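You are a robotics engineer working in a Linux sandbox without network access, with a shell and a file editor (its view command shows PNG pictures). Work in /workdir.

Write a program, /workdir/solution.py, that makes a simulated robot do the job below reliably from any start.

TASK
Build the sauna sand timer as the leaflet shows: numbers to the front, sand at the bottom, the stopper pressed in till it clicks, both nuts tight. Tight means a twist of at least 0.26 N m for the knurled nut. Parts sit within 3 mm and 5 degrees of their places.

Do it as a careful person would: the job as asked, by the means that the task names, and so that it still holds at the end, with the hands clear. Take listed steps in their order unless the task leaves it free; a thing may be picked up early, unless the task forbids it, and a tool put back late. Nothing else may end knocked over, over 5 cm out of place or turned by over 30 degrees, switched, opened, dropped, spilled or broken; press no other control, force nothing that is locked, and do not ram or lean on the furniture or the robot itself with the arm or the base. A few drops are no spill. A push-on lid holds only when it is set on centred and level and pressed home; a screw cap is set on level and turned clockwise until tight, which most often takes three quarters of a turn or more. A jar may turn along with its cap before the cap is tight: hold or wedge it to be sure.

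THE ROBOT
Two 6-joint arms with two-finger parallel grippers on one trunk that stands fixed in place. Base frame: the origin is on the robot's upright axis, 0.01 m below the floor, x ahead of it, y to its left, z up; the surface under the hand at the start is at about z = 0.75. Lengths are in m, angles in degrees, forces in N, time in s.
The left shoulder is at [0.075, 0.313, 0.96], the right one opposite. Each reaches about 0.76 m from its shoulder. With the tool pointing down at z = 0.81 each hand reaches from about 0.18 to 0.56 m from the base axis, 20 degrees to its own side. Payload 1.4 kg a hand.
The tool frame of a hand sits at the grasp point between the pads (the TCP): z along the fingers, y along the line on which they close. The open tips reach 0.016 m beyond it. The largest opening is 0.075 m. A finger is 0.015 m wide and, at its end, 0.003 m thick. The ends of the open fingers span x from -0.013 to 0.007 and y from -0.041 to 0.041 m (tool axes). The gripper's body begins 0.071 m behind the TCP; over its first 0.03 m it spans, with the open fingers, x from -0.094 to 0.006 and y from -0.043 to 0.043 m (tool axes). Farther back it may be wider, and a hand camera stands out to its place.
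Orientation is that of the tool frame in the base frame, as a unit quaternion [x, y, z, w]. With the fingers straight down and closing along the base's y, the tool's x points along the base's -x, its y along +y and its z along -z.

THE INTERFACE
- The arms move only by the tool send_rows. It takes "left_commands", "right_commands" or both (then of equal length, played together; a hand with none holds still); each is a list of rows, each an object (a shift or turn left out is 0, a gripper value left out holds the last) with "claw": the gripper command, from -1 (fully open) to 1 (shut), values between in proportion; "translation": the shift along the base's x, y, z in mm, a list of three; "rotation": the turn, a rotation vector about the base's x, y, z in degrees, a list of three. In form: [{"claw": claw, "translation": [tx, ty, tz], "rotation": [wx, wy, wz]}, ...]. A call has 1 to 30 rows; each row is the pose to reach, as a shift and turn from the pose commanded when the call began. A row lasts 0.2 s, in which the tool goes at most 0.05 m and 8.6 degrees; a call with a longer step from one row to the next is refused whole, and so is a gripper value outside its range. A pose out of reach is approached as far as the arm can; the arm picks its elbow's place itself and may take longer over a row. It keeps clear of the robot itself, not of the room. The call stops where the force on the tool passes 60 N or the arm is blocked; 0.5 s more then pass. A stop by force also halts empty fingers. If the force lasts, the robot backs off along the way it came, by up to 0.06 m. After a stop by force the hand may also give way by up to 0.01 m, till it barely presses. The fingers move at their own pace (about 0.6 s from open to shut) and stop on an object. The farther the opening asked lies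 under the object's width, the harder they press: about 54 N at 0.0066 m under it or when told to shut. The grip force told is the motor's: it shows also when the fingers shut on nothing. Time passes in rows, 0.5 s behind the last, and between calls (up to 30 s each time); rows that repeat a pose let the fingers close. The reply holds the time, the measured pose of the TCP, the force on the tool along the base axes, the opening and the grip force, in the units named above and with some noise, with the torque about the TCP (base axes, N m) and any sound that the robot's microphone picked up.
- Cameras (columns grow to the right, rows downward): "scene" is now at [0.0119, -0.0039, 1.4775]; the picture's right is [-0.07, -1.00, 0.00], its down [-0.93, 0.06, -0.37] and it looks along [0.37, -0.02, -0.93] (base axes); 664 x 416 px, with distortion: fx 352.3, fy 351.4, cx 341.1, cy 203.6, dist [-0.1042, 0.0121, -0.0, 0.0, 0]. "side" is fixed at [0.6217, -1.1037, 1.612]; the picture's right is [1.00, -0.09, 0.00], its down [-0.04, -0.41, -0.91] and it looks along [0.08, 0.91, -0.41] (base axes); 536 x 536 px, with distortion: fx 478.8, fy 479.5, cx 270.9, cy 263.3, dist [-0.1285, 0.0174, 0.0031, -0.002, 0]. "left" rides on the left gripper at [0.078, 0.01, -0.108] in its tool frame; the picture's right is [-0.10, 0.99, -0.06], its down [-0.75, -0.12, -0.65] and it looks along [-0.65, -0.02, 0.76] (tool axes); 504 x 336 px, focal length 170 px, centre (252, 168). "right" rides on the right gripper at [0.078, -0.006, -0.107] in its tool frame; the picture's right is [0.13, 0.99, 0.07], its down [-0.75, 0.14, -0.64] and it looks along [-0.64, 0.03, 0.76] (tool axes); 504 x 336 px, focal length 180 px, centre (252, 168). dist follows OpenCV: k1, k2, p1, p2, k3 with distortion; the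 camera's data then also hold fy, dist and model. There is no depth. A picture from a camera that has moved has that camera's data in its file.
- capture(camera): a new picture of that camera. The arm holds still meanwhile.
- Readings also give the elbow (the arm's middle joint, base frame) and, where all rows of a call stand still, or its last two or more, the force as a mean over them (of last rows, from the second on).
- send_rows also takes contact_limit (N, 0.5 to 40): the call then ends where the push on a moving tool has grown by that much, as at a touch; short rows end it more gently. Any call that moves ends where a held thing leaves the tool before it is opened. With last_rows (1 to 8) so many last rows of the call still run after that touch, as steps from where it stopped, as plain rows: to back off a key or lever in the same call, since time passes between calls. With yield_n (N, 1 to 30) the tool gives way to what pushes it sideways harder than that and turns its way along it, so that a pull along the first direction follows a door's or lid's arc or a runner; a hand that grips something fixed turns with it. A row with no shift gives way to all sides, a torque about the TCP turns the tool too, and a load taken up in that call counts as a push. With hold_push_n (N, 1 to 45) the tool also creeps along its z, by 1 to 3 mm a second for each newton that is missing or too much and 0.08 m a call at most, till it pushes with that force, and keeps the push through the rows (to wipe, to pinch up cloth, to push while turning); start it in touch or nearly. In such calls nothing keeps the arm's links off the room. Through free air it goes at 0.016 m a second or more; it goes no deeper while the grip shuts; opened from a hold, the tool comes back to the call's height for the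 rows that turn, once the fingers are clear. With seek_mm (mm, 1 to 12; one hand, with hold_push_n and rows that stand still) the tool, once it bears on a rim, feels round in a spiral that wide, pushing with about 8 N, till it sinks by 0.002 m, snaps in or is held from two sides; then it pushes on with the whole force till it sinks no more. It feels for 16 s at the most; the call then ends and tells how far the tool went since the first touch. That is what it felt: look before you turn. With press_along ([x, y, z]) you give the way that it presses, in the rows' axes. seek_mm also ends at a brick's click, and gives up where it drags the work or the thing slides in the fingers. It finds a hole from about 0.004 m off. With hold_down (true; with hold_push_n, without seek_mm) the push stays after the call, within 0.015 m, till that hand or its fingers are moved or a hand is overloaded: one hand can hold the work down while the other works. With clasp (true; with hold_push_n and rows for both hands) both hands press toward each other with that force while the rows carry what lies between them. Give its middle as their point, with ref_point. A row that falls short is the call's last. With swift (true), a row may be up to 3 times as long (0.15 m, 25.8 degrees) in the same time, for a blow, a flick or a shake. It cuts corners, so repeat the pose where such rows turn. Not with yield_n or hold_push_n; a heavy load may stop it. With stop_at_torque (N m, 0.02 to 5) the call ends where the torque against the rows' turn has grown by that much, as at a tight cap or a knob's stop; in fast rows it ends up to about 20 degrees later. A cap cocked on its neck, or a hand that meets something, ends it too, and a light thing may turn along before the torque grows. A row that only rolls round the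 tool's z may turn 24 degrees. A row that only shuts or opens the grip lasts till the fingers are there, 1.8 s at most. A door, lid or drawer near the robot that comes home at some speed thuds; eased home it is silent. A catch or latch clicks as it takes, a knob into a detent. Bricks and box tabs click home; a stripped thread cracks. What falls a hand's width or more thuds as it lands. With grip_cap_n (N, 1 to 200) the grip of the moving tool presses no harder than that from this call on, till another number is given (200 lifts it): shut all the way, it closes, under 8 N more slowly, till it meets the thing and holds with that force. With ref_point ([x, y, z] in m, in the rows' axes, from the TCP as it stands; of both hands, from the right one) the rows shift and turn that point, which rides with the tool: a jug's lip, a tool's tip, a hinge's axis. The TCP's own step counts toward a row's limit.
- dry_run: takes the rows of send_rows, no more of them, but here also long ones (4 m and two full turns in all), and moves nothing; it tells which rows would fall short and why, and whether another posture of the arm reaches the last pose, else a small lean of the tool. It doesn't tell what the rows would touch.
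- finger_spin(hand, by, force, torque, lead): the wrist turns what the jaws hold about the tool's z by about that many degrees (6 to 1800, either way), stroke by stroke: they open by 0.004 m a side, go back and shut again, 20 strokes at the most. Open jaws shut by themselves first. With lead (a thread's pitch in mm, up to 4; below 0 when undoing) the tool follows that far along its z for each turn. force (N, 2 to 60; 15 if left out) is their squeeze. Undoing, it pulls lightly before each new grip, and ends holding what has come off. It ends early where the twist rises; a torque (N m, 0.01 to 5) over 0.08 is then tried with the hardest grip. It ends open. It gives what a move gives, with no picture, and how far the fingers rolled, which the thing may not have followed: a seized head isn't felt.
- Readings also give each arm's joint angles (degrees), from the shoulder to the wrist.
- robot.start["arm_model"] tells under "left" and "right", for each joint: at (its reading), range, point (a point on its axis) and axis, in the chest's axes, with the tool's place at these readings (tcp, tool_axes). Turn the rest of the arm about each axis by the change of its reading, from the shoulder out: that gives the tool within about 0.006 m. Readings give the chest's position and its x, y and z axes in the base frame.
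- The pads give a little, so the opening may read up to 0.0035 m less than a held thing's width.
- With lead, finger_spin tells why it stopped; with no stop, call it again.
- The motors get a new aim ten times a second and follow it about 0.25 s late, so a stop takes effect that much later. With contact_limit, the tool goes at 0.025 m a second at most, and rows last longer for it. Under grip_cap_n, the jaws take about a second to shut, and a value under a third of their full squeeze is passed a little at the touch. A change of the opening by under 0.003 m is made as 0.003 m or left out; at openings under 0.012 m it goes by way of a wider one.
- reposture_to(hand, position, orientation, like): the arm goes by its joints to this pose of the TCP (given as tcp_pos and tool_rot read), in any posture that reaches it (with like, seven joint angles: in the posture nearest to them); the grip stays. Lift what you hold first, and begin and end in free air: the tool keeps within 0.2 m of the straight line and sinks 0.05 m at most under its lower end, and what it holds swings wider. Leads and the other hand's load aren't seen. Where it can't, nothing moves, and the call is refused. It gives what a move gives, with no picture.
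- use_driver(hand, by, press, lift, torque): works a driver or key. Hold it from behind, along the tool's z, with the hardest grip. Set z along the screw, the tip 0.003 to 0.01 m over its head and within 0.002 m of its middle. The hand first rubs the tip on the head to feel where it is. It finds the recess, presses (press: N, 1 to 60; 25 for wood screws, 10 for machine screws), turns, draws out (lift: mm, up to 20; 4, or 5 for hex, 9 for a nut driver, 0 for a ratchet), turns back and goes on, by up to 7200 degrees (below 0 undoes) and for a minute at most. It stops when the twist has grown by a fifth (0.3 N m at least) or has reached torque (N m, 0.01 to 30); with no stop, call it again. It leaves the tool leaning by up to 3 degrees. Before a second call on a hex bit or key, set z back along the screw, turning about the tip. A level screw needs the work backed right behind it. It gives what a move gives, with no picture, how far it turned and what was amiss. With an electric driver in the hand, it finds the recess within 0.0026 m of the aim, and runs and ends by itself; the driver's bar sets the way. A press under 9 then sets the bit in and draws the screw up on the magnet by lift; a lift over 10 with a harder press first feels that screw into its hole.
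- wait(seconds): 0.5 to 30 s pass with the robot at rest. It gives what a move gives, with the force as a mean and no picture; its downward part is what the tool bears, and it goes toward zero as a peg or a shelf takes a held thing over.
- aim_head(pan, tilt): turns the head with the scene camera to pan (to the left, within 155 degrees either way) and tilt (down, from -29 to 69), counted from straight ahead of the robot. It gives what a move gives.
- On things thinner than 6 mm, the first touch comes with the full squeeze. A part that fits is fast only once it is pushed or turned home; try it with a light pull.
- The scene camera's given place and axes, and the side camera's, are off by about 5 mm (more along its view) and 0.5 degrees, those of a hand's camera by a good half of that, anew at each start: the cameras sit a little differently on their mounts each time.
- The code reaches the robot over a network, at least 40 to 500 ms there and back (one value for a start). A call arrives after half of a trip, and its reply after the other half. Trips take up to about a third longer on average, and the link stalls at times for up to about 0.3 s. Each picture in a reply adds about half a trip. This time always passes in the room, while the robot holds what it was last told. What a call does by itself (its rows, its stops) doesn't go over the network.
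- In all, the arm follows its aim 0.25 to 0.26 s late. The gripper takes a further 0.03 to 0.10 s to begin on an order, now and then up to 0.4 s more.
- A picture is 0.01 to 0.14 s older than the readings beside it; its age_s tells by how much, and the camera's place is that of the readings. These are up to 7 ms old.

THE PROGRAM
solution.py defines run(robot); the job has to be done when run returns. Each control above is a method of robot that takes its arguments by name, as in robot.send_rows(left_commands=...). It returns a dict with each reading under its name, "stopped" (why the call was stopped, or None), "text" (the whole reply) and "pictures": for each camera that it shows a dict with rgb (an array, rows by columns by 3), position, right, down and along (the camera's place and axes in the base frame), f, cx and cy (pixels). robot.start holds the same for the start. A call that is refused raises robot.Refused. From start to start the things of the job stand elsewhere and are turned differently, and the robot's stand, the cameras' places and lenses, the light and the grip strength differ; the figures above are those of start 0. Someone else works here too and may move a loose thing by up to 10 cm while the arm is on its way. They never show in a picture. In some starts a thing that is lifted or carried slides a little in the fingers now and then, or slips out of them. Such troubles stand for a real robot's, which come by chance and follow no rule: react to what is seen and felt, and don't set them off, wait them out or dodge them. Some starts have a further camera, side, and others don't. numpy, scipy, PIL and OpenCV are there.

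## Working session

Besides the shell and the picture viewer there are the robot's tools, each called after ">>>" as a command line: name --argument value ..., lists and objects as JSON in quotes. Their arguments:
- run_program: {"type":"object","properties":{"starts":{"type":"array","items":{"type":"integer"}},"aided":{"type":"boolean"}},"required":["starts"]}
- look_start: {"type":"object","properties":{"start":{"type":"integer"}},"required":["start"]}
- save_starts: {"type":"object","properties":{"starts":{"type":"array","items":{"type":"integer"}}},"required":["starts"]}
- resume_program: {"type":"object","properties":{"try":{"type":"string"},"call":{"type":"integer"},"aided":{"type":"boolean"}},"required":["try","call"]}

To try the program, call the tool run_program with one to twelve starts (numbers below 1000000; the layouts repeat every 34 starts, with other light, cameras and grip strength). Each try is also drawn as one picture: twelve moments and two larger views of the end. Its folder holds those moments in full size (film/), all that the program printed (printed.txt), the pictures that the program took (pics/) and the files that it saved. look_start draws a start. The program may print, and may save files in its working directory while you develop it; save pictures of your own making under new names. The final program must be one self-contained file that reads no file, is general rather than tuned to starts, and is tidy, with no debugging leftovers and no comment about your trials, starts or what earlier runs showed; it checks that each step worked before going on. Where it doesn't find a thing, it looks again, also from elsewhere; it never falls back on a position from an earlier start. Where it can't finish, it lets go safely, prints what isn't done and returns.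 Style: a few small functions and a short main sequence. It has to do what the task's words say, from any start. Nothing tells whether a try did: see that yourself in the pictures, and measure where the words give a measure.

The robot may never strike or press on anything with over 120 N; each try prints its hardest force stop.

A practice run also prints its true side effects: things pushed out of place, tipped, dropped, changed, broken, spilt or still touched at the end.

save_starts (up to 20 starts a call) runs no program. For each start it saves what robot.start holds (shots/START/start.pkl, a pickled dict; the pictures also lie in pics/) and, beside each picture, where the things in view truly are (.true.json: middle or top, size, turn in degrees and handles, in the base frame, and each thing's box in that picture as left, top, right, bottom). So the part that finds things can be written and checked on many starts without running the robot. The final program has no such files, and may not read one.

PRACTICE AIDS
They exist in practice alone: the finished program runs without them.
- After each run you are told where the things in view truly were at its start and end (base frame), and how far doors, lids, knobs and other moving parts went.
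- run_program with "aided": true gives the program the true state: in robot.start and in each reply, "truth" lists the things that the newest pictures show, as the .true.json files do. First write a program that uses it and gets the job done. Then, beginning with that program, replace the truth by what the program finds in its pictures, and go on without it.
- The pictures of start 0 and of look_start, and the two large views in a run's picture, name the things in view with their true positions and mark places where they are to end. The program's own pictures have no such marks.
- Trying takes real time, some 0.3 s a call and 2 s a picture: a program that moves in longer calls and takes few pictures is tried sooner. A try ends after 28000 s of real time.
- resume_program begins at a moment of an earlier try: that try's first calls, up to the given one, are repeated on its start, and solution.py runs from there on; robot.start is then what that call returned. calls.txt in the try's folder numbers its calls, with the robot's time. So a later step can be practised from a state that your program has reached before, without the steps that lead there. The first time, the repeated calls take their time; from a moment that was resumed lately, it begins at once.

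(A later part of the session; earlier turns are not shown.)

>>> run_program --starts '[204,212,227,228,229,230,231,233,234,235,236,237]' --aided true

```text
start 204: the program ran to its end; ended at 1762 s after 862 calls; force stops 0; side effects: none; picture: runs/064_start204/film.png
truly, at the start (base frame, m): minute scale middle [0.516, 0.399, 0.817], turned 96.0 degrees; sand glass middle [0.527, 0.29, 0.822], turned -26.0 degrees; spindle middle [0.371, 0.391, 0.812], turned -75.0 degrees; spindle middle [0.39, 0.297, 0.812], turned -106.0 degrees; timer crossbar middle [0.554, -0.121, 0.777], turned -58.0 degrees; timer washer middle [0.48, -0.145, 0.772], turned -99.0 degrees; timer washer middle [0.486, -0.215, 0.772], turned 71.0 degrees; rubber stopper middle [0.446, -0.071, 0.773], turned -52.0 degrees; knurled nut middle [0.393, -0.165, 0.771], turned 88.0 degrees; knurled nut middle [0.426, -0.201, 0.771], turned -58.0 degrees; timer base middle [0.489, 0.096, 0.835], turned -84.0 degrees; sand timer kit board middle [0.456, 0.093, 0.771], turned -84.0 degrees; timer leaflet middle [0.747, 0.159, 0.882], turned -82.0 degrees
truly, at the end (base frame, m): minute scale middle [0.51, 0.098, 0.823], turned -85.0 degrees; sand glass middle [0.486, 0.095, 0.828], turned -9.0 degrees; spindle middle [0.481, 0.151, 0.832], turned -123.0 degrees; spindle middle [0.491, 0.039, 0.832], turned -132.0 degrees; timer crossbar middle [0.486, 0.095, 0.888], turned -85.0 degrees; timer washer middle [0.48, 0.151, 0.898], turned -73.0 degrees; timer washer middle [0.491, 0.04, 0.897], turned 105.0 degrees; rubber stopper middle [0.486, 0.095, 0.899], turned -36.0 degrees; knurled nut middle [0.492, 0.04, 0.909], turned 40.0 degrees; knurled nut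 middle [0.481, 0.151, 0.909], turned -59.0 degrees
Scale: the scale is the wrong way round.
The sand timer is built.

start 212: the program ran to its end; ended at 1508 s after 705 calls; force stops 0; side effects: timer nut1 is still touched; picture: runs/064_start212/film.png
truly, at the start (base frame, m): minute scale middle [0.53, 0.314, 0.809], turned 88.0 degrees; sand glass middle [0.526, 0.209, 0.814], turned -85.0 degrees; spindle middle [0.371, 0.3, 0.805], turned 34.0 degrees; spindle middle [0.401, 0.192, 0.805], turned -75.0 degrees; timer crossbar middle [0.506, -0.207, 0.771], turned 107.0 degrees; timer washer middle [0.428, -0.199, 0.767], turned 97.0 degrees; timer washer middle [0.427, -0.266, 0.767], turned 113.0 degrees; rubber stopper middle [0.406, -0.086, 0.768], turned -97.0 degrees; knurled nut middle [0.367, -0.179, 0.765], turned 13.0 degrees; knurled nut middle [0.327, -0.246, 0.765], turned -67.0 degrees; sand timer kit board middle [0.435, 0.03, 0.765], turned -92.0 degrees; timer base middle [0.466, 0.029, 0.827], turned -92.0 degrees
truly, at the end (base frame, m): minute scale middle [0.519, 0.044, 0.766], turned -34.0 degrees; sand glass middle [0.434, 0.038, 0.826], turned -125.0 degrees; spindle middle [0.474, 0.074, 0.83], turned -41.0 degrees; spindle middle [0.396, 0.001, 0.83], turned -148.0 degrees; timer crossbar middle [0.445, 0.026, 0.882], turned -137.0 degrees; timer washer middle [0.487, 0.061, 0.89], turned 76.0 degrees; timer washer middle [0.409, -0.011, 0.891], turned 87.0 degrees; rubber stopper middle [0.447, 0.024, 0.892], turned -141.0 degrees; knurled nut middle [0.488, 0.059, 0.901], turned 144.0 degrees; knurled nut middle [0.305, 0.532, 0.982], turned -18.0 degrees
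Nut 2: the nut 2 is not in its place.
Nut 2: the nut 2 has turned in the fingers.
Nut 2: the left hand is held back.
Nut 2: the left hand is held back.
Nut 2: the left hand is held back.
Nut 2: the left hand is held back.
Nut 2: the nut 2 has turned in the fingers.
Nut 2: the left hand is held back.
Stopped: too much went wrong with the nut 2. Not done: nut 2, scale

start 227: the program ran to its end; ended at 1693 s after 800 calls; force stops 0; side effects: none; picture: runs/064_start227/film.png
truly, at the start (base frame, m): minute scale middle [0.617, 0.128, 0.797], turned 68.0 degrees; sand glass middle [0.619, 0.028, 0.804], turned -35.0 degrees; spindle middle [0.509, 0.133, 0.795], turned 153.0 degrees; spindle middle [0.482, 0.069, 0.795], turned 68.0 degrees; timer crossbar middle [0.556, -0.37, 0.761], turned -146.0 degrees; timer washer middle [0.448, -0.354, 0.757], turned 97.0 degrees; timer washer middle [0.433, -0.419, 0.757], turned -86.0 degrees; rubber stopper middle [0.437, -0.234, 0.758], turned -64.0 degrees; knurled nut middle [0.348, -0.33, 0.756], turned 54.0 degrees; knurled nut middle [0.339, -0.403, 0.756], turned 62.0 degrees; sand timer kit board middle [0.497, -0.131, 0.756], turned -102.0 degrees; timer base middle [0.528, -0.137, 0.817], turned -102.0 degrees
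truly, at the end (base frame, m): minute scale middle [0.546, -0.141, 0.805], turned -103.0 degrees; sand glass middle [0.525, -0.137, 0.81], turned -91.0 degrees; spindle middle [0.536, -0.085, 0.813], turned 137.0 degrees; spindle middle [0.513, -0.189, 0.813], turned 39.0 degrees; timer crossbar middle [0.525, -0.136, 0.868], turned -103.0 degrees; timer washer middle [0.536, -0.084, 0.876], turned 123.0 degrees; timer washer middle [0.513, -0.189, 0.876], turned -49.0 degrees; rubber stopper middle [0.525, -0.136, 0.878], turned -51.0 degrees; knurled nut middle [0.536, -0.084, 0.887], turned 30.0 degrees; knurled nut middle [0.513, -0.188, 0.887], turned 61.0 degrees
The sand timer is built.

start 228: the program ran to its end; ended at 1560 s after 708 calls; force stops 0; side effects: none; picture: runs/064_start228/film.png
truly, at the start (base frame, m): minute scale middle [0.519, 0.315, 0.799], turned 90.0 degrees; sand glass middle [0.518, 0.207, 0.804], turned -24.0 degrees; spindle middle [0.389, 0.277, 0.794], turned -160.0 degrees; spindle middle [0.36, 0.218, 0.794], turned -31.0 degrees; timer crossbar middle [0.528, -0.238, 0.758], turned 35.0 degrees; timer washer middle [0.432, -0.217, 0.755], turned 100.0 degrees; timer washer middle [0.434, -0.286, 0.755], turned -96.0 degrees; rubber stopper middle [0.372, -0.134, 0.756], turned -164.0 degrees; knurled nut middle [0.348, -0.203, 0.753], turned 97.0 degrees; knurled nut middle [0.357, -0.262, 0.753], turned -97.0 degrees; timer base middle [0.463, 0.02, 0.817], turned -90.0 degrees; sand timer kit board middle [0.431, 0.019, 0.753], turned -90.0 degrees
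truly, at the end (base frame, m): minute scale middle [0.483, 0.02, 0.805], turned -90.0 degrees; sand glass middle [0.457, 0.019, 0.81], turned -1.0 degrees; spindle middle [0.46, 0.074, 0.813], turned 170.0 degrees; spindle middle [0.46, -0.036, 0.813], turned -53.0 degrees; timer crossbar middle [0.46, 0.02, 0.873], turned 90.0 degrees; timer washer middle [0.46, 0.076, 0.879], turned 104.0 degrees; timer washer middle [0.46, -0.035, 0.885], turned -118.0 degrees; rubber stopper middle [0.46, 0.021, 0.883], turned -143.0 degrees; knurled nut middle [0.461, 0.075, 0.891], turned -108.0 degrees; knurled nut middle [0.46, -0.035, 0.896], turned 149.0 degrees
Washer 2: the washer 2 has left its rod.
Scale: the scale can't be seen in its slot.
The sand timer is built.

start 229: the program ran to its end; ended at 2867 s after 1246 calls; force stops 0; side effects: none; picture: runs/064_start229/film.png
truly, at the start (base frame, m): minute scale middle [0.654, 0.288, 0.8], turned 78.0 degrees; sand glass middle [0.632, 0.186, 0.805], turned -83.0 degrees; spindle middle [0.544, 0.294, 0.795], turned 100.0 degrees; spindle middle [0.483, 0.207, 0.795], turned -164.0 degrees; timer crossbar middle [0.542, -0.19, 0.763], turned 110.0 degrees; timer washer middle [0.464, -0.192, 0.758], turned -68.0 degrees; timer washer middle [0.451, -0.256, 0.758], turned -101.0 degrees; rubber stopper middle [0.447, -0.081, 0.759], turned -90.0 degrees; knurled nut middle [0.397, -0.152, 0.757], turned -147.0 degrees; knurled nut middle [0.381, -0.27, 0.757], turned -138.0 degrees
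truly, at the end (base frame, m): minute scale middle [0.556, 0.02, 0.806], turned -102.0 degrees; sand glass middle [0.539, 0.024, 0.81], turned -83.0 degrees; spindle middle [0.55, 0.075, 0.814], turned 106.0 degrees; spindle middle [0.528, -0.027, 0.814], turned 162.0 degrees; timer crossbar middle [0.538, 0.023, 0.868], turned 78.0 degrees; timer washer middle [0.55, 0.075, 0.876], turned -37.0 degrees; timer washer middle [0.53, -0.025, 0.884], turned -75.0 degrees; rubber stopper middle [0.538, 0.023, 0.878], turned -77.0 degrees; knurled nut middle [0.55, 0.075, 0.893], turned -129.0 degrees; knurled nut middle [0.381, -0.27, 0.757], turned -138.0 degrees
Washer 2: the washer 2 has left its rod.
Washer 2: the washer 2 is nowhere to be seen.
Washer 2: the washer 2 is nowhere to be seen.
Washer 2: the washer 2 is nowhere to be seen.
Washer 2: the washer 2 is nowhere to be seen.
Washer 2: the washer 2 is nowhere to be seen.
Washer 2: the washer 2 is nowhere to be seen.
Washer 2: the washer 2 is nowhere to be seen.
Stopped: too much went wrong with the washer 2. Not done: washer 2, nut 1, nut 2, scale

start 230: the program ran to its end; ended at 335 s after 155 calls; force stops 0; side effects: none; picture: runs/064_start230/film.png
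truly, at the start (base frame, m): minute scale middle [0.508, 0.339, 0.8], turned 90.0 degrees; sand glass middle [0.509, 0.237, 0.805], turned -90.0 degrees; spindle middle [0.381, 0.311, 0.795], turned 44.0 degrees; spindle middle [0.363, 0.227, 0.795], turned 43.0 degrees; timer crossbar middle [0.533, -0.174, 0.763], turned -109.0 degrees; timer washer middle [0.431, -0.164, 0.758], turned -105.0 degrees; timer washer middle [0.432, -0.229, 0.758], turned -104.0 degrees; rubber stopper middle [0.368, -0.111, 0.759], turned 149.0 degrees; knurled nut middle [0.354, -0.16, 0.757], turned 168.0 degrees; knurled nut middle [0.37, -0.23, 0.757], turned 158.0 degrees; timer base middle [0.458, 0.059, 0.817], turned -89.0 degrees; sand timer kit board middle [0.428, 0.059, 0.757], turned -89.0 degrees; timer leaflet middle [0.736, 0.117, 0.87], turned -91.0 degrees
truly, at the end (base frame, m): minute scale middle [0.456, 0.342, 0.76], turned 87.0 degrees; sand glass middle [0.507, 0.237, 0.805], turned -90.0 degrees; spindle middle [0.379, 0.311, 0.795], turned 45.0 degrees; spindle middle [0.361, 0.227, 0.795], turned 43.0 degrees; timer crossbar middle [0.532, -0.173, 0.763], turned -109.0 degrees; timer washer middle [0.43, -0.163, 0.758], turned -105.0 degrees; timer washer middle [0.432, -0.228, 0.758], turned -104.0 degrees; rubber stopper middle [0.367, -0.111, 0.759], turned 150.0 degrees; knurled nut middle [0.354, -0.16, 0.757], turned 169.0 degrees; knurled nut middle [0.37, -0.23, 0.757], turned 158.0 degrees
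Scale: the left hand is held back.
Scale: the left hand is held back.
Scale: the left hand is held back.
Scale: the left hand is held back.
Scale: the left hand is held back.
Scale: the left hand is held back.
Scale: the left hand is held back.
Scale: the left hand is held back.
Stopped: too much went wrong with the scale. Not done: scale, glass, spindle 1, spindle 2, crossbar, stopper, washer 1, washer 2, nut 1, nut 2

start 231: the program ran to its end; ended at 1682 s after 841 calls; force stops 0; side effects: none; picture: runs/064_start231/film.png
truly, at the start (base frame, m): minute scale middle [0.565, 0.378, 0.798], turned 94.0 degrees; sand glass middle [0.572, 0.274, 0.802], turned 59.0 degrees; spindle middle [0.415, 0.348, 0.793], turned 122.0 degrees; spindle middle [0.418, 0.255, 0.793], turned -95.0 degrees; timer crossbar middle [0.607, -0.148, 0.759], turned -119.0 degrees; timer washer middle [0.519, -0.142, 0.755], turned -97.0 degrees; timer washer middle [0.523, -0.209, 0.755], turned 103.0 degrees; rubber stopper middle [0.478, -0.068, 0.756], turned -169.0 degrees; knurled nut middle [0.427, -0.152, 0.754], turned -37.0 degrees; knurled nut middle [0.454, -0.23, 0.754], turned 161.0 degrees
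truly, at the end (base frame, m): minute scale middle [0.55, 0.09, 0.803], turned -86.0 degrees; sand glass middle [0.53, 0.087, 0.808], turned 57.0 degrees; spindle middle [0.526, 0.141, 0.812], turned 106.0 degrees; spindle middle [0.532, 0.035, 0.812], turned -106.0 degrees; timer crossbar middle [0.529, 0.087, 0.866], turned -86.0 degrees; timer washer middle [0.525, 0.141, 0.875], turned -76.0 degrees; timer washer middle [0.533, 0.035, 0.875], turned 125.0 degrees; rubber stopper middle [0.529, 0.087, 0.877], turned -156.0 degrees; knurled nut middle [0.525, 0.141, 0.886], turned 83.0 degrees; knurled nut middle [0.532, 0.035, 0.886], turned -78.0 degrees
The sand timer is built.

start 233: the program ran to its end; ended at 1638 s after 774 calls; force stops 0; side effects: none; picture: runs/064_start233/film.png
truly, at the start (base frame, m): minute scale middle [0.559, 0.296, 0.799], turned -93.0 degrees; sand glass middle [0.553, 0.194, 0.804], turned 150.0 degrees; spindle middle [0.422, 0.315, 0.794], turned 42.0 degrees; spindle middle [0.404, 0.207, 0.794], turned 136.0 degrees; timer crossbar middle [0.545, -0.206, 0.762], turned -60.0 degrees; timer washer middle [0.447, -0.202, 0.757], turned -79.0 degrees; timer washer middle [0.445, -0.267, 0.757], turned 115.0 degrees; rubber stopper middle [0.418, -0.076, 0.759], turned 150.0 degrees; knurled nut middle [0.362, -0.173, 0.756], turned -134.0 degrees; knurled nut middle [0.326, -0.28, 0.756], turned 142.0 degrees
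truly, at the end (base frame, m): minute scale middle [0.509, 0.019, 0.805], turned -93.0 degrees; sand glass middle [0.488, 0.02, 0.809], turned 149.0 degrees; spindle middle [0.491, 0.072, 0.813], turned 15.0 degrees; spindle middle [0.485, -0.032, 0.813], turned 122.0 degrees; timer crossbar middle [0.488, 0.021, 0.866], turned 86.0 degrees; timer washer middle [0.491, 0.072, 0.875], turned -53.0 degrees; timer washer middle [0.485, -0.032, 0.875], turned 144.0 degrees; rubber stopper middle [0.488, 0.021, 0.876], turned 153.0 degrees; knurled nut middle [0.485, -0.032, 0.885], turned -177.0 degrees; knurled nut middle [0.491, 0.072, 0.885], turned 145.0 degrees
The sand timer is built.

start 234: the program ran to its end; ended at 1957 s after 863 calls; force stops 0; side effects: none; picture: runs/064_start234/film.png
truly, at the start (base frame, m): minute scale middle [0.451, 0.419, 0.807], turned 105.0 degrees; sand glass middle [0.478, 0.316, 0.811], turned 134.0 degrees; spindle middle [0.322, 0.393, 0.802], turned 151.0 degrees; spindle middle [0.352, 0.296, 0.802], turned -94.0 degrees; timer crossbar middle [0.588, -0.079, 0.768], turned -106.0 degrees; timer washer middle [0.501, -0.109, 0.763], turned 93.0 degrees; timer washer middle [0.518, -0.177, 0.763], turned -58.0 degrees; rubber stopper middle [0.426, -0.045, 0.764], turned -157.0 degrees; knurled nut middle [0.424, -0.115, 0.762], turned 132.0 degrees; knurled nut middle [0.45, -0.208, 0.762], turned 52.0 degrees; timer base middle [0.472, 0.123, 0.824], turned -75.0 degrees; sand timer kit board middle [0.441, 0.115, 0.762], turned -75.0 degrees; timer leaflet middle [0.74, 0.232, 0.874], turned -81.0 degrees
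truly, at the end (base frame, m): minute scale middle [0.489, 0.127, 0.812], turned -76.0 degrees; sand glass middle [0.468, 0.122, 0.817], turned 158.0 degrees; spindle middle [0.456, 0.174, 0.821], turned 99.0 degrees; spindle middle [0.483, 0.069, 0.821], turned -126.0 degrees; timer crossbar middle [0.469, 0.122, 0.876], turned -76.0 degrees; timer washer middle [0.456, 0.174, 0.885], turned 122.0 degrees; rubber stopper middle [0.469, 0.122, 0.887], turned -129.0 degrees; knurled nut middle [0.456, 0.174, 0.896], turned -1.0 degrees; knurled nut middle [0.483, 0.069, 0.896], turned -77.0 degrees
Scale: the scale doesn't go in.
The sand timer is built.

start 235: the program ran to its end; ended at 771 s after 282 calls; force stops 0; side effects: none; picture: runs/064_start235/film.png
truly, at the start (base frame, m): minute scale middle [0.616, 0.158, 0.793], turned 89.0 degrees; sand glass middle [0.618, 0.058, 0.8], turned 24.0 degrees; spindle middle [0.494, 0.166, 0.79], turned 32.0 degrees; spindle middle [0.492, 0.097, 0.79], turned -31.0 degrees; timer crossbar middle [0.536, -0.348, 0.757], turned -154.0 degrees; timer washer middle [0.461, -0.331, 0.752], turned 69.0 degrees; timer washer middle [0.448, -0.397, 0.752], turned -97.0 degrees; rubber stopper middle [0.448, -0.258, 0.753], turned -84.0 degrees; knurled nut middle [0.382, -0.336, 0.751], turned 43.0 degrees; knurled nut middle [0.363, -0.39, 0.751], turned 98.0 degrees
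truly, at the end (base frame, m): minute scale middle [0.551, -0.115, 0.801], turned -101.0 degrees; sand glass middle [0.618, 0.058, 0.8], turned 24.0 degrees; spindle middle [0.494, 0.166, 0.79], turned 32.0 degrees; spindle middle [0.486, 0.081, 0.79], turned -31.0 degrees; timer crossbar middle [0.536, -0.348, 0.757], turned -154.0 degrees; timer washer middle [0.461, -0.331, 0.752], turned 69.0 degrees; timer washer middle [0.448, -0.397, 0.752], turned -97.0 degrees; rubber stopper middle [0.448, -0.258, 0.753], turned -84.0 degrees; knurled nut middle [0.382, -0.336, 0.751], turned 43.0 degrees; knurled nut middle [0.363, -0.39, 0.751], turned 98.0 degrees
Scale: the scale is the wrong way round.
Scale: no hand can take the scale to its place.
Scale: the scale is no longer there.
Scale: the scale is no longer there.
Scale: the scale is no longer there.
Scale: the scale is no longer there.
Scale: the scale is no longer there.
Scale: no hand can take the scale to its place.
Stopped: too much went wrong with the scale. Not done: scale, glass, spindle 1, spindle 2, crossbar, stopper, washer 1, washer 2, nut 1, nut 2

start 236: the program ran to its end; ended at 2082 s after 916 calls; force stops 0; side effects: none; picture: runs/064_start236/film.png
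truly, at the start (base frame, m): minute scale middle [0.64, 0.24, 0.802], turned 81.0 degrees; sand glass middle [0.622, 0.135, 0.807], turned 150.0 degrees; spindle middle [0.514, 0.264, 0.797], turned -40.0 degrees; spindle middle [0.471, 0.153, 0.797], turned 32.0 degrees; timer crossbar middle [0.571, -0.269, 0.763], turned -95.0 degrees; timer washer middle [0.469, -0.262, 0.759], turned 93.0 degrees; timer washer middle [0.46, -0.328, 0.759], turned 79.0 degrees; rubber stopper middle [0.422, -0.199, 0.76], turned 66.0 degrees; knurled nut middle [0.383, -0.222, 0.758], turned -73.0 degrees; knurled nut middle [0.366, -0.305, 0.758], turned 16.0 degrees; timer base middle [0.538, -0.038, 0.82], turned -99.0 degrees; sand timer kit board middle [0.507, -0.033, 0.758], turned -99.0 degrees
truly, at the end (base frame, m): minute scale middle [0.558, -0.041, 0.808], turned -100.0 degrees; sand glass middle [0.536, -0.037, 0.813], turned 148.0 degrees; spindle middle [0.545, 0.015, 0.817], turned -70.0 degrees; spindle middle [0.526, -0.091, 0.817], turned 26.0 degrees; timer crossbar middle [0.536, -0.037, 0.872], turned -101.0 degrees; timer washer middle [0.546, 0.015, 0.881], turned 122.0 degrees; rubber stopper middle [0.536, -0.037, 0.882], turned 75.0 degrees; knurled nut middle [0.545, 0.016, 0.892], turned 100.0 degrees; knurled nut middle [0.527, -0.091, 0.891], turned 170.0 degrees
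The sand timer is built.

start 237: the program ran to its end; ended at 1731 s after 775 calls; force stops 0; side effects: none; picture: runs/064_start237/film.png
truly, at the start (base frame, m): minute scale middle [0.486, 0.369, 0.811], turned 98.0 degrees; sand glass middle [0.499, 0.267, 0.816], turned 167.0 degrees; spindle middle [0.328, 0.345, 0.807], turned -151.0 degrees; spindle middle [0.347, 0.241, 0.807], turned 158.0 degrees; timer crossbar middle [0.575, -0.127, 0.774], turned 81.0 degrees; timer washer middle [0.469, -0.142, 0.769], turned 86.0 degrees; timer washer middle [0.477, -0.207, 0.769], turned -108.0 degrees; rubber stopper middle [0.384, -0.056, 0.771], turned 89.0 degrees; knurled nut middle [0.407, -0.133, 0.768], turned 53.0 degrees; knurled nut middle [0.417, -0.219, 0.768], turned 126.0 degrees; sand timer kit board middle [0.439, 0.08, 0.768], turned -82.0 degrees; timer base middle [0.47, 0.084, 0.828], turned -82.0 degrees
truly, at the end (base frame, m): minute scale middle [0.488, 0.087, 0.817], turned -83.0 degrees; sand glass middle [0.467, 0.083, 0.822], turned 164.0 degrees; spindle middle [0.46, 0.135, 0.825], turned 147.0 degrees; spindle middle [0.474, 0.032, 0.825], turned 123.0 degrees; timer crossbar middle [0.467, 0.084, 0.878], turned 97.0 degrees; timer washer middle [0.46, 0.136, 0.887], turned -53.0 degrees; timer washer middle [0.474, 0.032, 0.887], turned -73.0 degrees; rubber stopper middle [0.467, 0.084, 0.889], turned 102.0 degrees; knurled nut middle [0.461, 0.136, 0.898], turned 173.0 degrees; knurled nut middle [0.474, 0.032, 0.898], turned -126.0 degrees
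Spindle 1: stopped in row 10 (left hand): the held thing left the tool; the commanded pose is now the measured one.
Washer 1: stopped in row 7 (left hand): the held thing left the tool; the commanded pose is now the measured one.
The sand timer is built.
```

```bash
cd /workdir; ls; ls runs | tail -14; wc -l src/*.py; cat src/80_steps.py
```

```text
dev
old
pics
runs
shots
solution.py
src
src_045
src_054
src_055
src_057
src_059
src_062
start0
summ.py
summ2.py
064_start227
064_start228
064_start229
064_start230
064_start231
064_start233
064_start234
064_start235
064_start236
064_start237
a_1
a_28
b_1
b_28
   101 src/00_head.py
    50 src/10_arm.py
   112 src/20_shape.py
   107 src/30_kit.py
    89 src/40_picture.py
   323 src/50_model.py
   205 src/55_find.py
   129 src/60_room.py
   195 src/65_rig.py
    56 src/70_survey.py
   297 src/75_plan.py
   372 src/80_steps.py
   128 src/85_finish.py
    82 src/87_scale.py
    63 src/90_run.py
  2309 total
# ---------------------------------------------------------------- taking parts

SLIPS = [np.array([slide * MM, 0.5 * MM, slide * MM, 3 * DEG, 8 * DEG, 2 * DEG]) for slide in (4, 12)]
SKEW = doubt(0, 0, 0, 4)
GRASP_DOUBT = np.array([1 * MM, 0.7 * MM, 1 * MM, 0.7 * DEG, 1.0 * DEG, 0.7 * DEG])
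IN_PLANE = np.array([1, 1, 1, 0.3, 1, 0.3])
LIFT, DIP, THIN = 40 * MM, 3 * MM, 6.5 * MM
GOLDEN_ANGLE = 137.5 * DEG
STEADYING, PULL = 3.0, 3.7
NUDGED = doubt(0.5, 0, 0, 0.4)
SETTLING = doubt(1, 5, 2, 1)
MAT_REGIONS = np.array([(x, y, 0) for x in (-0.26, 0, 0.26) for y in (-0.11, 0.09)])


def follow_shift(model, pictures, name, doubts):
    """Follows a part that shows clearly better a little off where it is thought to be. Says if it did."""
    trial = refit(model, pictures, name, doubts)
    before, after = (edge_lengths(m, pictures, name)[0] for m in (model, trial))
    say('sight', name, sighting(model, pictures, name), sighting(trial, pictures, name), before, after)
    distance = np.linalg.norm(carry(trial.values[name] - model.values[name], KIT[name].middle))
    shifted = after > 1.15 * before + 1 + distance / (5 * MM) and is_seen(trial, pictures, name)
    if shifted:
        say('SHIFTED', name, (trial.values[name] - model.values[name])[:3, 3] / MM, turn_between(model.values[name], trial.values[name]) / DEG)
        model.adopt(trial)
    return shifted


def confirm(rig, pictures, name, doubts):
    """Says if the part is about where it is thought to be."""
    follow_shift(rig.model, pictures, name, doubts)
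    return is_seen(rig.model, pictures, name)


def on_mat(model, name):
    """The point of the board under a part."""
    return model.where(name, "board")[:3, 3] * (1, 1, 0)


def bring_camera(rig, name, targets, along):
    """Brings a hand's camera to where it sees some points at a part along a line. Gives that hand."""
    score, T, hand = max(((*view_pose(rig.model, hand, name, targets, along), hand) for hand in HANDS), key=score_of)
    if not score:
        raise Trouble("no camera gets close enough")
    rig.travel(hand, T)
    return hand


def come_close(rig, name, along):
    points = KIT[name].cloud[::len(KIT[name].cloud) // 100]
    return bring_camera(rig, name, carry(rig.model.where(name), points * rig.model.size), along)


def hiding_places(model, name):
    """Where a lost part may have come to rest: points over the board, each with its range, the likeliest first."""
    last, tops = model.where(name, "board")[:3, 3], {"base": BASE_TOP}
    if model.parents["crossbar"] == "base":
        tops["crossbar"] = 14
    places = [(near, 0.18) for near in (on_mat(model, name), *MAT_REGIONS)]
    if kind(name) in ("stopper", "washer", "nut"):
        places += [(carry(model.where(other, "board"), UP * top * MM * model.size), 0.07) for other, top in tops.items()]
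    return sorted(places, key=lambda place: np.linalg.norm((place[0] - last) * (1, 1, 0.6)))


def search_for(rig, name, overview):
    """Looks for a part from either side: where it was last, and then all over."""
    model = rig.model
    for near, within in hiding_places(model, name):
        pictures, targets = [overview], carry(model.where("board"), near + grid(0.081, 0.081, 0.04))
        for side in (1, -1):
            with contextlib.suppress(Trouble):
                pictures += rig.look(bring_camera(rig, name, targets, np.array((0.6, side, -1.3))), unsure=[name])
                pictures[-1].over_board = inverse(model.where("board")) @ model.camera_frame(pictures[-1])[0]
            rig.park(*HANDS)
        if locate(model, pictures, name, near, within):
            return
    raise Trouble(f"the {name} is nowhere to be seen")


def take_stock(rig, wanted):
    """Looks over the mat with the hands out of the way, and searches for loose parts that have left their spots."""
    model = rig.model
    rig.park(*HANDS)
    pictures = rig.look("scene")
    for name in PARTS:
        if name == wanted and (rig.after_mishap or is_gone(model, pictures, name)):
            search_for(rig, name, *pictures)
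        elif model.parents[name] == "board" and is_gone(model, pictures, name):
            say('missing', name, sighting(model, pictures, name))
            locate(model, pictures, name, on_mat(model, name), 0.12)
    rig.after_mishap = False


def read_scale(rig):
    """Looks at a face of the scale from close by, to tell its front from its back and its top from its foot."""
    model = rig.model
    pictures = rig.look(come_close(rig, "scale", model.where("scale")[:3, 1]))
    if not confirm(rig, pictures, "scale", doubt(5, 0.5, 2, 8)):
        model.hang("scale", "board")
        raise Trouble("the scale is no longer there")
    say('marks', [len(o.uv) for o in model.outlines(pictures, ["ticks"])], len(model.ticks(pictures)))
    for axis in (1, 2, 1, 2):
        if model.ticks(pictures):
            return
        model.turn_round("scale", axis)
    if model.outlines(pictures, ["ticks"]):
        model.turn_round("scale", 2)


def squared_up(held, opening):
    """A thin wall, if it is pinched aslant, swings square with the pads as far as they close on it."""
    slant = Rotation.align_vectors([(0, 1, 0)], [held[:3, 1] * np.sign(held[1, 1])])[0].as_rotvec()
    swing = max(0.0, np.linalg.norm(slant) - np.interp(opening, (THIN, 13.3 * MM), (0, 38 * DEG)))
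    return PINCH @ from_step(np.append(np.zeros(3), unit(slant) * swing)) @ inverse(PINCH) @ held


def look_in_hand(rig, name, cameras):
    """Sees how the held part lies in the fingers. Like pictures must not add up, so each look starts afresh.

    A scale that is pinched by its faces can shift only between the pads, and that hand's camera sees it edge on.
    """
    model, hand = rig.model, rig.model.parents[name]
    pictures = rig.look(*cameras, unsure=[name])
    if model.opening[hand] < EMPTY:
        raise Trouble(f"the {name} has slipped out")
    by_faces = name == "scale" and model.opening[hand] < THIN
    freedom, telling = (IN_PLANE, pictures[1:]) if by_faces else (1, pictures)
    if by_faces or name == "crossbar":
        rig.grasp, model.values[name] = (squared_up(T, model.opening[hand]) for T in (rig.grasp, model.values[name]))
    step = np.zeros(len(model.spread))
    step[model.slots[name]] = to_step(inverse(rig.grasp) @ model.values[name])
    model.put(name, rig.grasp, SKEW * bool(name == "scale" and not by_faces and model.ticks(pictures[:1])), hand)
    model.unsettle(name, GRASP_DOUBT * freedom)
    model.fit(pictures, [name], step=step)
    say('held', (model.values[name] - rig.grasp)[:3, 3] / MM, turn_between(rig.grasp, model.values[name]) / DEG, 'at', (inverse(place_of(model, name)) @ model.where(name))[:3, 3] / MM)
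    if any([follow_shift(model, telling, name, doubts * freedom ** 2) for doubts in SLIPS]):
        rig.grasp = model.values[name]
    elif is_gone(model, pictures, name):
        rig.holds_firmly = False


def clear_height(model, hand, T):
    """How far above T even shut fingers would be well clear of everything."""
    room, tips = Room(model, hand, ignore=HANDS), carry(T, FINGER_CLOUD)
    return next((h for h in np.arange(0.02, 0.12, 0.005) if room.tree.query(tips + h * UP)[0].min() > 0.018), 0.12)


def take(rig, name):
    """Picks a part up, with a look at it before the fingers close and another once it is lifted."""
    model, grip = rig.model, choose_grip(rig.model, name)
    hand = grip.hand

    def goal(height):
        return lifted(model.where(name) @ grip.pose, height)

    def open_for(height):
        rig.open(hand, Room(model, hand).best_opening(goal(height), grip.width)[1])

    rig.park(OTHER[hand])
    open_for(0.008)
    rig.travel(hand, goal(clear_height(model, hand, goal(0))))
    for height in (0.008, 0):
        if not confirm(rig, rig.look(hand), name, doubt(5, 0.5, 0.5, 3)):
            raise Trouble(f"the {name} is no longer there")
        open_for(height)
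        rig.settle(hand, PINCH, goal(height) @ PINCH, 1.3 * MM + height / 2, landing=3 * MM)
    rig.shut(hand, PARTS[name].squeeze)
    say('width', grip.width / MM, model.opening[hand] / MM, rig.reply[hand + '_finger_force'])
    if model.opening[hand] < EMPTY or abs(model.opening[hand] + 1 * MM - grip.width) > 4 * MM:
        raise Trouble(f"the fingers missed the {name}")
    rig.taken_from = model.where(name)
    model.hang(name, hand)
    rig.grasp, rig.took_firmly, rig.holds_firmly = model.values[name], grip.firm, grip.firm
    if rig.rise(hand, LIFT) > 0.25 * LIFT and rig.rise(hand, LIFT) > 0.7 * LIFT:
        rig.slide(hand, rig.taken_from @ inverse(rig.grasp), 5 * MM)
        let_go(rig, name)
        raise Trouble(f"the {name} sticks")
    say('lifted', (model.where(name) - rig.taken_from)[:3, 3] / MM, turn_between(rig.taken_from, model.where(name)) / DEG, rig.force(hand))
    look_in_hand(rig, name, [hand])


# ---------------------------------------------------------------- putting parts down

def watch(rig, name, poses):
    """Brings the free hand's camera beside the held part's poses, if it can. Gives the cameras to look with."""
    model, hand = rig.model, rig.model.parents[name]
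    works = [at @ inverse(model.values[name]) for at in poses]
    targets = carry(poses[-1], np.vstack([circle(12, z, sides=6) for z in (-8, 2, 8)]) * MM)
    along = np.cross(UP, (poses[-1] - works[-1] @ model.values[hand + " lens"])[:3, 3])
    score, T = view_pose(model, OTHER[hand], name, targets, along, works)
    say('view', score)
    if score:
        with contextlib.suppress(Trouble):
            rig.travel(OTHER[hand], T)
            return [hand, OTHER[hand]]
    rig.park(OTHER[hand])
    return [hand]


def lower(rig, name, goal):
    """Lowers the held part toward a pose, in growing steps, till it meets something. Gives the height left."""
    model, hand, held_back, stride = rig.model, rig.model.parents[name], 0, 3 * MM
    miss = (model.where(name) - goal)[:3, 3]
    while miss[2] > 1.2 * MM and held_back < (2 if rig.force(hand)[2] > TOUCH else 9) * MM:
        drop = min(stride, max(2 * MM, miss[2]))
        rig.nudge(hand, -np.append(0.5 * miss[:2] * (drop > 10 * MM), drop))
        last, miss = miss, (model.where(name) - goal)[:3, 3]
        short = miss[2] - last[2] + drop
        held_back, stride = (0, min(3 * stride, 0.027)) if short < 0.4 * drop else (held_back + short, 3 * MM)
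        say('   lower', miss / MM, (model.where(hand) - rig.command(hand))[2, 3] / MM, rig.force(hand))
    return miss[2]


def setback(rig, message):
    """The trouble of a part that won't go in. The same grip gets a second try, but no third."""
    rig.holds_firmly = not rig.after_mishap
    return Trouble(message)


def slides_home(rig, name, spin):
    """Lowers the held part, and eases it aside where it catches deep inside. Says if it got to its place."""
    model, hand, slack = rig.model, rig.model.parents[name], PARTS[name].slack * MM
    goal, depth = place_of(model, name, slack) @ spin, rim_height(model, name) - slack
    for angle in np.arange(8) * GOLDEN_ANGLE:
        left = lower(rig, name, goal)
        if left < 2 * MM or left > depth - 7 * MM:
            return left < 2 * MM
        say('STUCK', left / MM, rig.force(hand))
        aside = pose(4 * MM * turn(2, angle)[:3, 0])
        rig.slide(hand, aside @ lifted(goal, left + SAG) @ inverse(model.values[name]), 4 * MM)
    rig.slide(hand, lifted(goal, depth + 2 * SAG) @ inverse(model.values[name]), 5 * MM)
    raise setback(rig, f"the {name} jams")


def start_thread(rig, name):
    """Turns the held nut a little on its rod. Says if it then holds against a light pull."""
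    model, hand = rig.model, rig.model.parents[name]
    start, foot = model.where(hand), model.where(name)[:3, 3]
    turns = (swung(start, foot, FIRST_TURN * share) for share in eased(14))
    rig.guide(hand, [start, *itertools.takewhile(lambda T: ease(model, hand, T) > 0, turns)], STEADYING)
    rest = model.where(hand)
    say('turned', (inverse(place_of(model, name)) @ model.where(name))[:3, 3] / MM, rig.force(hand))
    for pull in np.arange(3, 8):
        rig.guide(hand, [rest] * 2, -pull)
        say('pull', pull, (model.where(hand) - rest)[:3, 3] / MM, rig.force(hand))
        if rig.force(hand)[2] < -PULL:
            break
        if (model.where(hand) - rest)[2, 3] > 0.004:
            return False
    rig.guide(hand, [rest] * 2, 0)
    return True


def goes_in(rig, name, spin, offset):
    """Brings the held part down once, a little off its place. Says if it went all the way in."""
    model, hand, rim = rig.model, rig.model.parents[name], rim_height(rig.model, name)
    dip = 1.5 * MM if kind(name) == "nut" else DIP
    aim = pose(offset) @ place_of(model, name, rim - dip) @ spin
    rig.hop(hand, aim @ inverse(model.values[name]))
    say('tap', offset / MM, (model.where(name) - aim)[:3, 3] / MM + offset / MM, turn_between(aim, model.where(name)) / DEG, rig.force(hand))
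    if kind(name) == "nut":
        return start_thread(rig, name)
    rests_on_rim = (model.where(name) - aim)[2, 3] > 0.65 * DIP and rig.force(hand)[2] > TOUCH
    return not rests_on_rim and slides_home(rig, name, spin)


def feel_in(rig, name, spin, cameras):
    """Looks at the held part just above its place, and tries spots ever farther round it till it goes in."""
    model, hand, rim = rig.model, rig.model.parents[name], rim_height(rig.model, name)
    angles = itertools.count(0, GOLDEN_ANGLE)

    def look_at(height):
        rig.settle(hand, model.values[name], place_of(model, name, rim + height) @ spin, height / 2)
        look_in_hand(rig, name, cameras)
        if not rig.holds_firmly:
            raise Trouble(f"the {name} has turned in the fingers")

    look_at(0.01)
    for spread, height, twist in ((1, 4.5, 0), (1, 8, 0), (1.2, 6, 2), (1.3, 10, -2), (1.8, 5, 0)):
        look_at(height * MM)
        twisted = spin @ turn(2, twist * DEG * (name == "scale"))
        for distance in spread * model.parts[name].play * MM * np.sqrt(range(6)):
            if goes_in(rig, name, twisted, distance * turn(2, next(angles))[:3, 0]):
                return
        model.loosen("base", NUDGED)
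    raise setback(rig, f"the {name} doesn't go in")


def let_go(rig, name):
    model, hand = rig.model, rig.model.parents[name]
    model.hang(name, "board")
    room, width = Room(model, hand), model.opening[hand]
    rig.open(hand, room.best_opening(model.where(hand), width)[1])
    rig.rise(hand, clear_height(model, hand, model.where(hand)))


def set_down(rig, name, landing=7 * MM):
    """Leaves the held part on the mat, or on what it meets up to `landing` above it."""
    model, hand, at = rig.model, rig.model.parents[name], choose_stopover(rig.model, name, rig.taken_from)
    spot = inverse(model.where("board")) @ at
    say('spot', spot[:3, 3] / MM, np.arctan2(spot[1, 0], spot[0, 0]) / DEG, spot[:3, 2])
    rig.park(OTHER[hand])
    rig.travel(hand, lifted(at, 0.03) @ inverse(model.values[name]))
    room, T, opening = Room(model, hand), at @ inverse(model.values[name]), model.opening[hand] + SWEEP
    short = MM * sum(room.gap(lifted(T, height), opening) < 0 for height in np.arange(0, CANT_DROP, MM))
    for height in (0.01, 0):
        look_in_hand(rig, name, [hand, "scene"])
        rig.settle(hand, model.values[name], lifted(model.where("board") @ spot, short + height),
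                   2 * MM + height / 4, landing)
    let_go(rig, name)
    model.put(name, spot, np.zeros(6), "board")
    model.unsettle(name, resting_doubt(name))
    if not confirm(rig, rig.look(hand), name, doubt(4, 0.2, 0.2, 4)):
        raise Trouble(f"the {name} did not stay standing")
    say('rests', model.values[name][:3, 3] / MM, model.values[name][:2, 2] / DEG)


def insert(rig, name, spin):
    """Puts the held part in its place, lets go, and sees that it stays there."""
    model, hand, rim = rig.model, rig.model.parents[name], rim_height(rig.model, name)
    rig.park(OTHER[hand])
    rig.travel(hand, way_in(model, name)[1] @ spin @ inverse(model.values[name]))
    cameras = watch(rig, name, [way_in(model, name)[0] @ spin, place_of(model, name, rim) @ spin])
    feel_in(rig, name, spin, cameras)
    let_go(rig, name)
    bearer = model.parts[name].bearer
    place = inverse(model.where(bearer)) @ place_of(model, name, rim if kind(name) == "nut" else 0) @ spin
    model.put(name, place, doubt(0.5, 1.5, 0.7, 0.3), bearer)
    model.loosen("base", NUDGED)
    seen = (confirm(rig, rig.look(*cameras), name, SETTLING)
            or confirm(rig, rig.look(come_close(rig, name, model.where("base")[:3, 1])), name, SETTLING))
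    say('placed', seen, model.values[name][:3, 3] / MM / model.size, model.values[name][:2, 2] / DEG, 'base', model.values['base'][:3, 3] / MM)
    if not seen or not is_in_place(model, name):
        model.hang(name, "board")
        raise Trouble(f"the {name} is not in its place")


def put_up_prop(rig):
    """Puts a spindle on its peg, if the scale will need something firm to lean on."""
    model = rig.model
    if is_pegged(model) or direct_grip(model, "scale").score >= GOOD_ENOUGH:
        return
    model.parts[PROP] = ON_PEG
    if direct_grip(model, PROP).score > 0.1:
        fit(rig, PROP, None)
        model.hang(PROP, "board")
    model.parts[PROP] = PARTS[PROP]


def mount(rig, name):
    """Puts a part in its place, by way of the mat if one grip won't do."""
    model, bearer = rig.model, rig.model.parts[name].bearer
    for _ in range(5):
        if model.parents[name] == "board":
            take_stock(rig, name)
            if name == "scale":
                read_scale(rig)
        if model.parents[name] == bearer or model.parents[name] == "board" and is_in_place(model, name):
            return model.hang(name, bearer)
        if model.parents[name] == "board":
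            if name == "scale":
                put_up_prop(rig)
            take(rig, name)
        score, spin = best_spin(model, name, way_in(model, name))
        say('spin', score)
        if score > 0.05 and rig.holds_firmly:
            return insert(rig, name, spin)
        # If it can't be set down either, this grip gets another try.
        rig.holds_firmly = rig.took_firmly
        set_down(rig, name)
    raise Trouble(f"no grip brings the {name} to its place")
```

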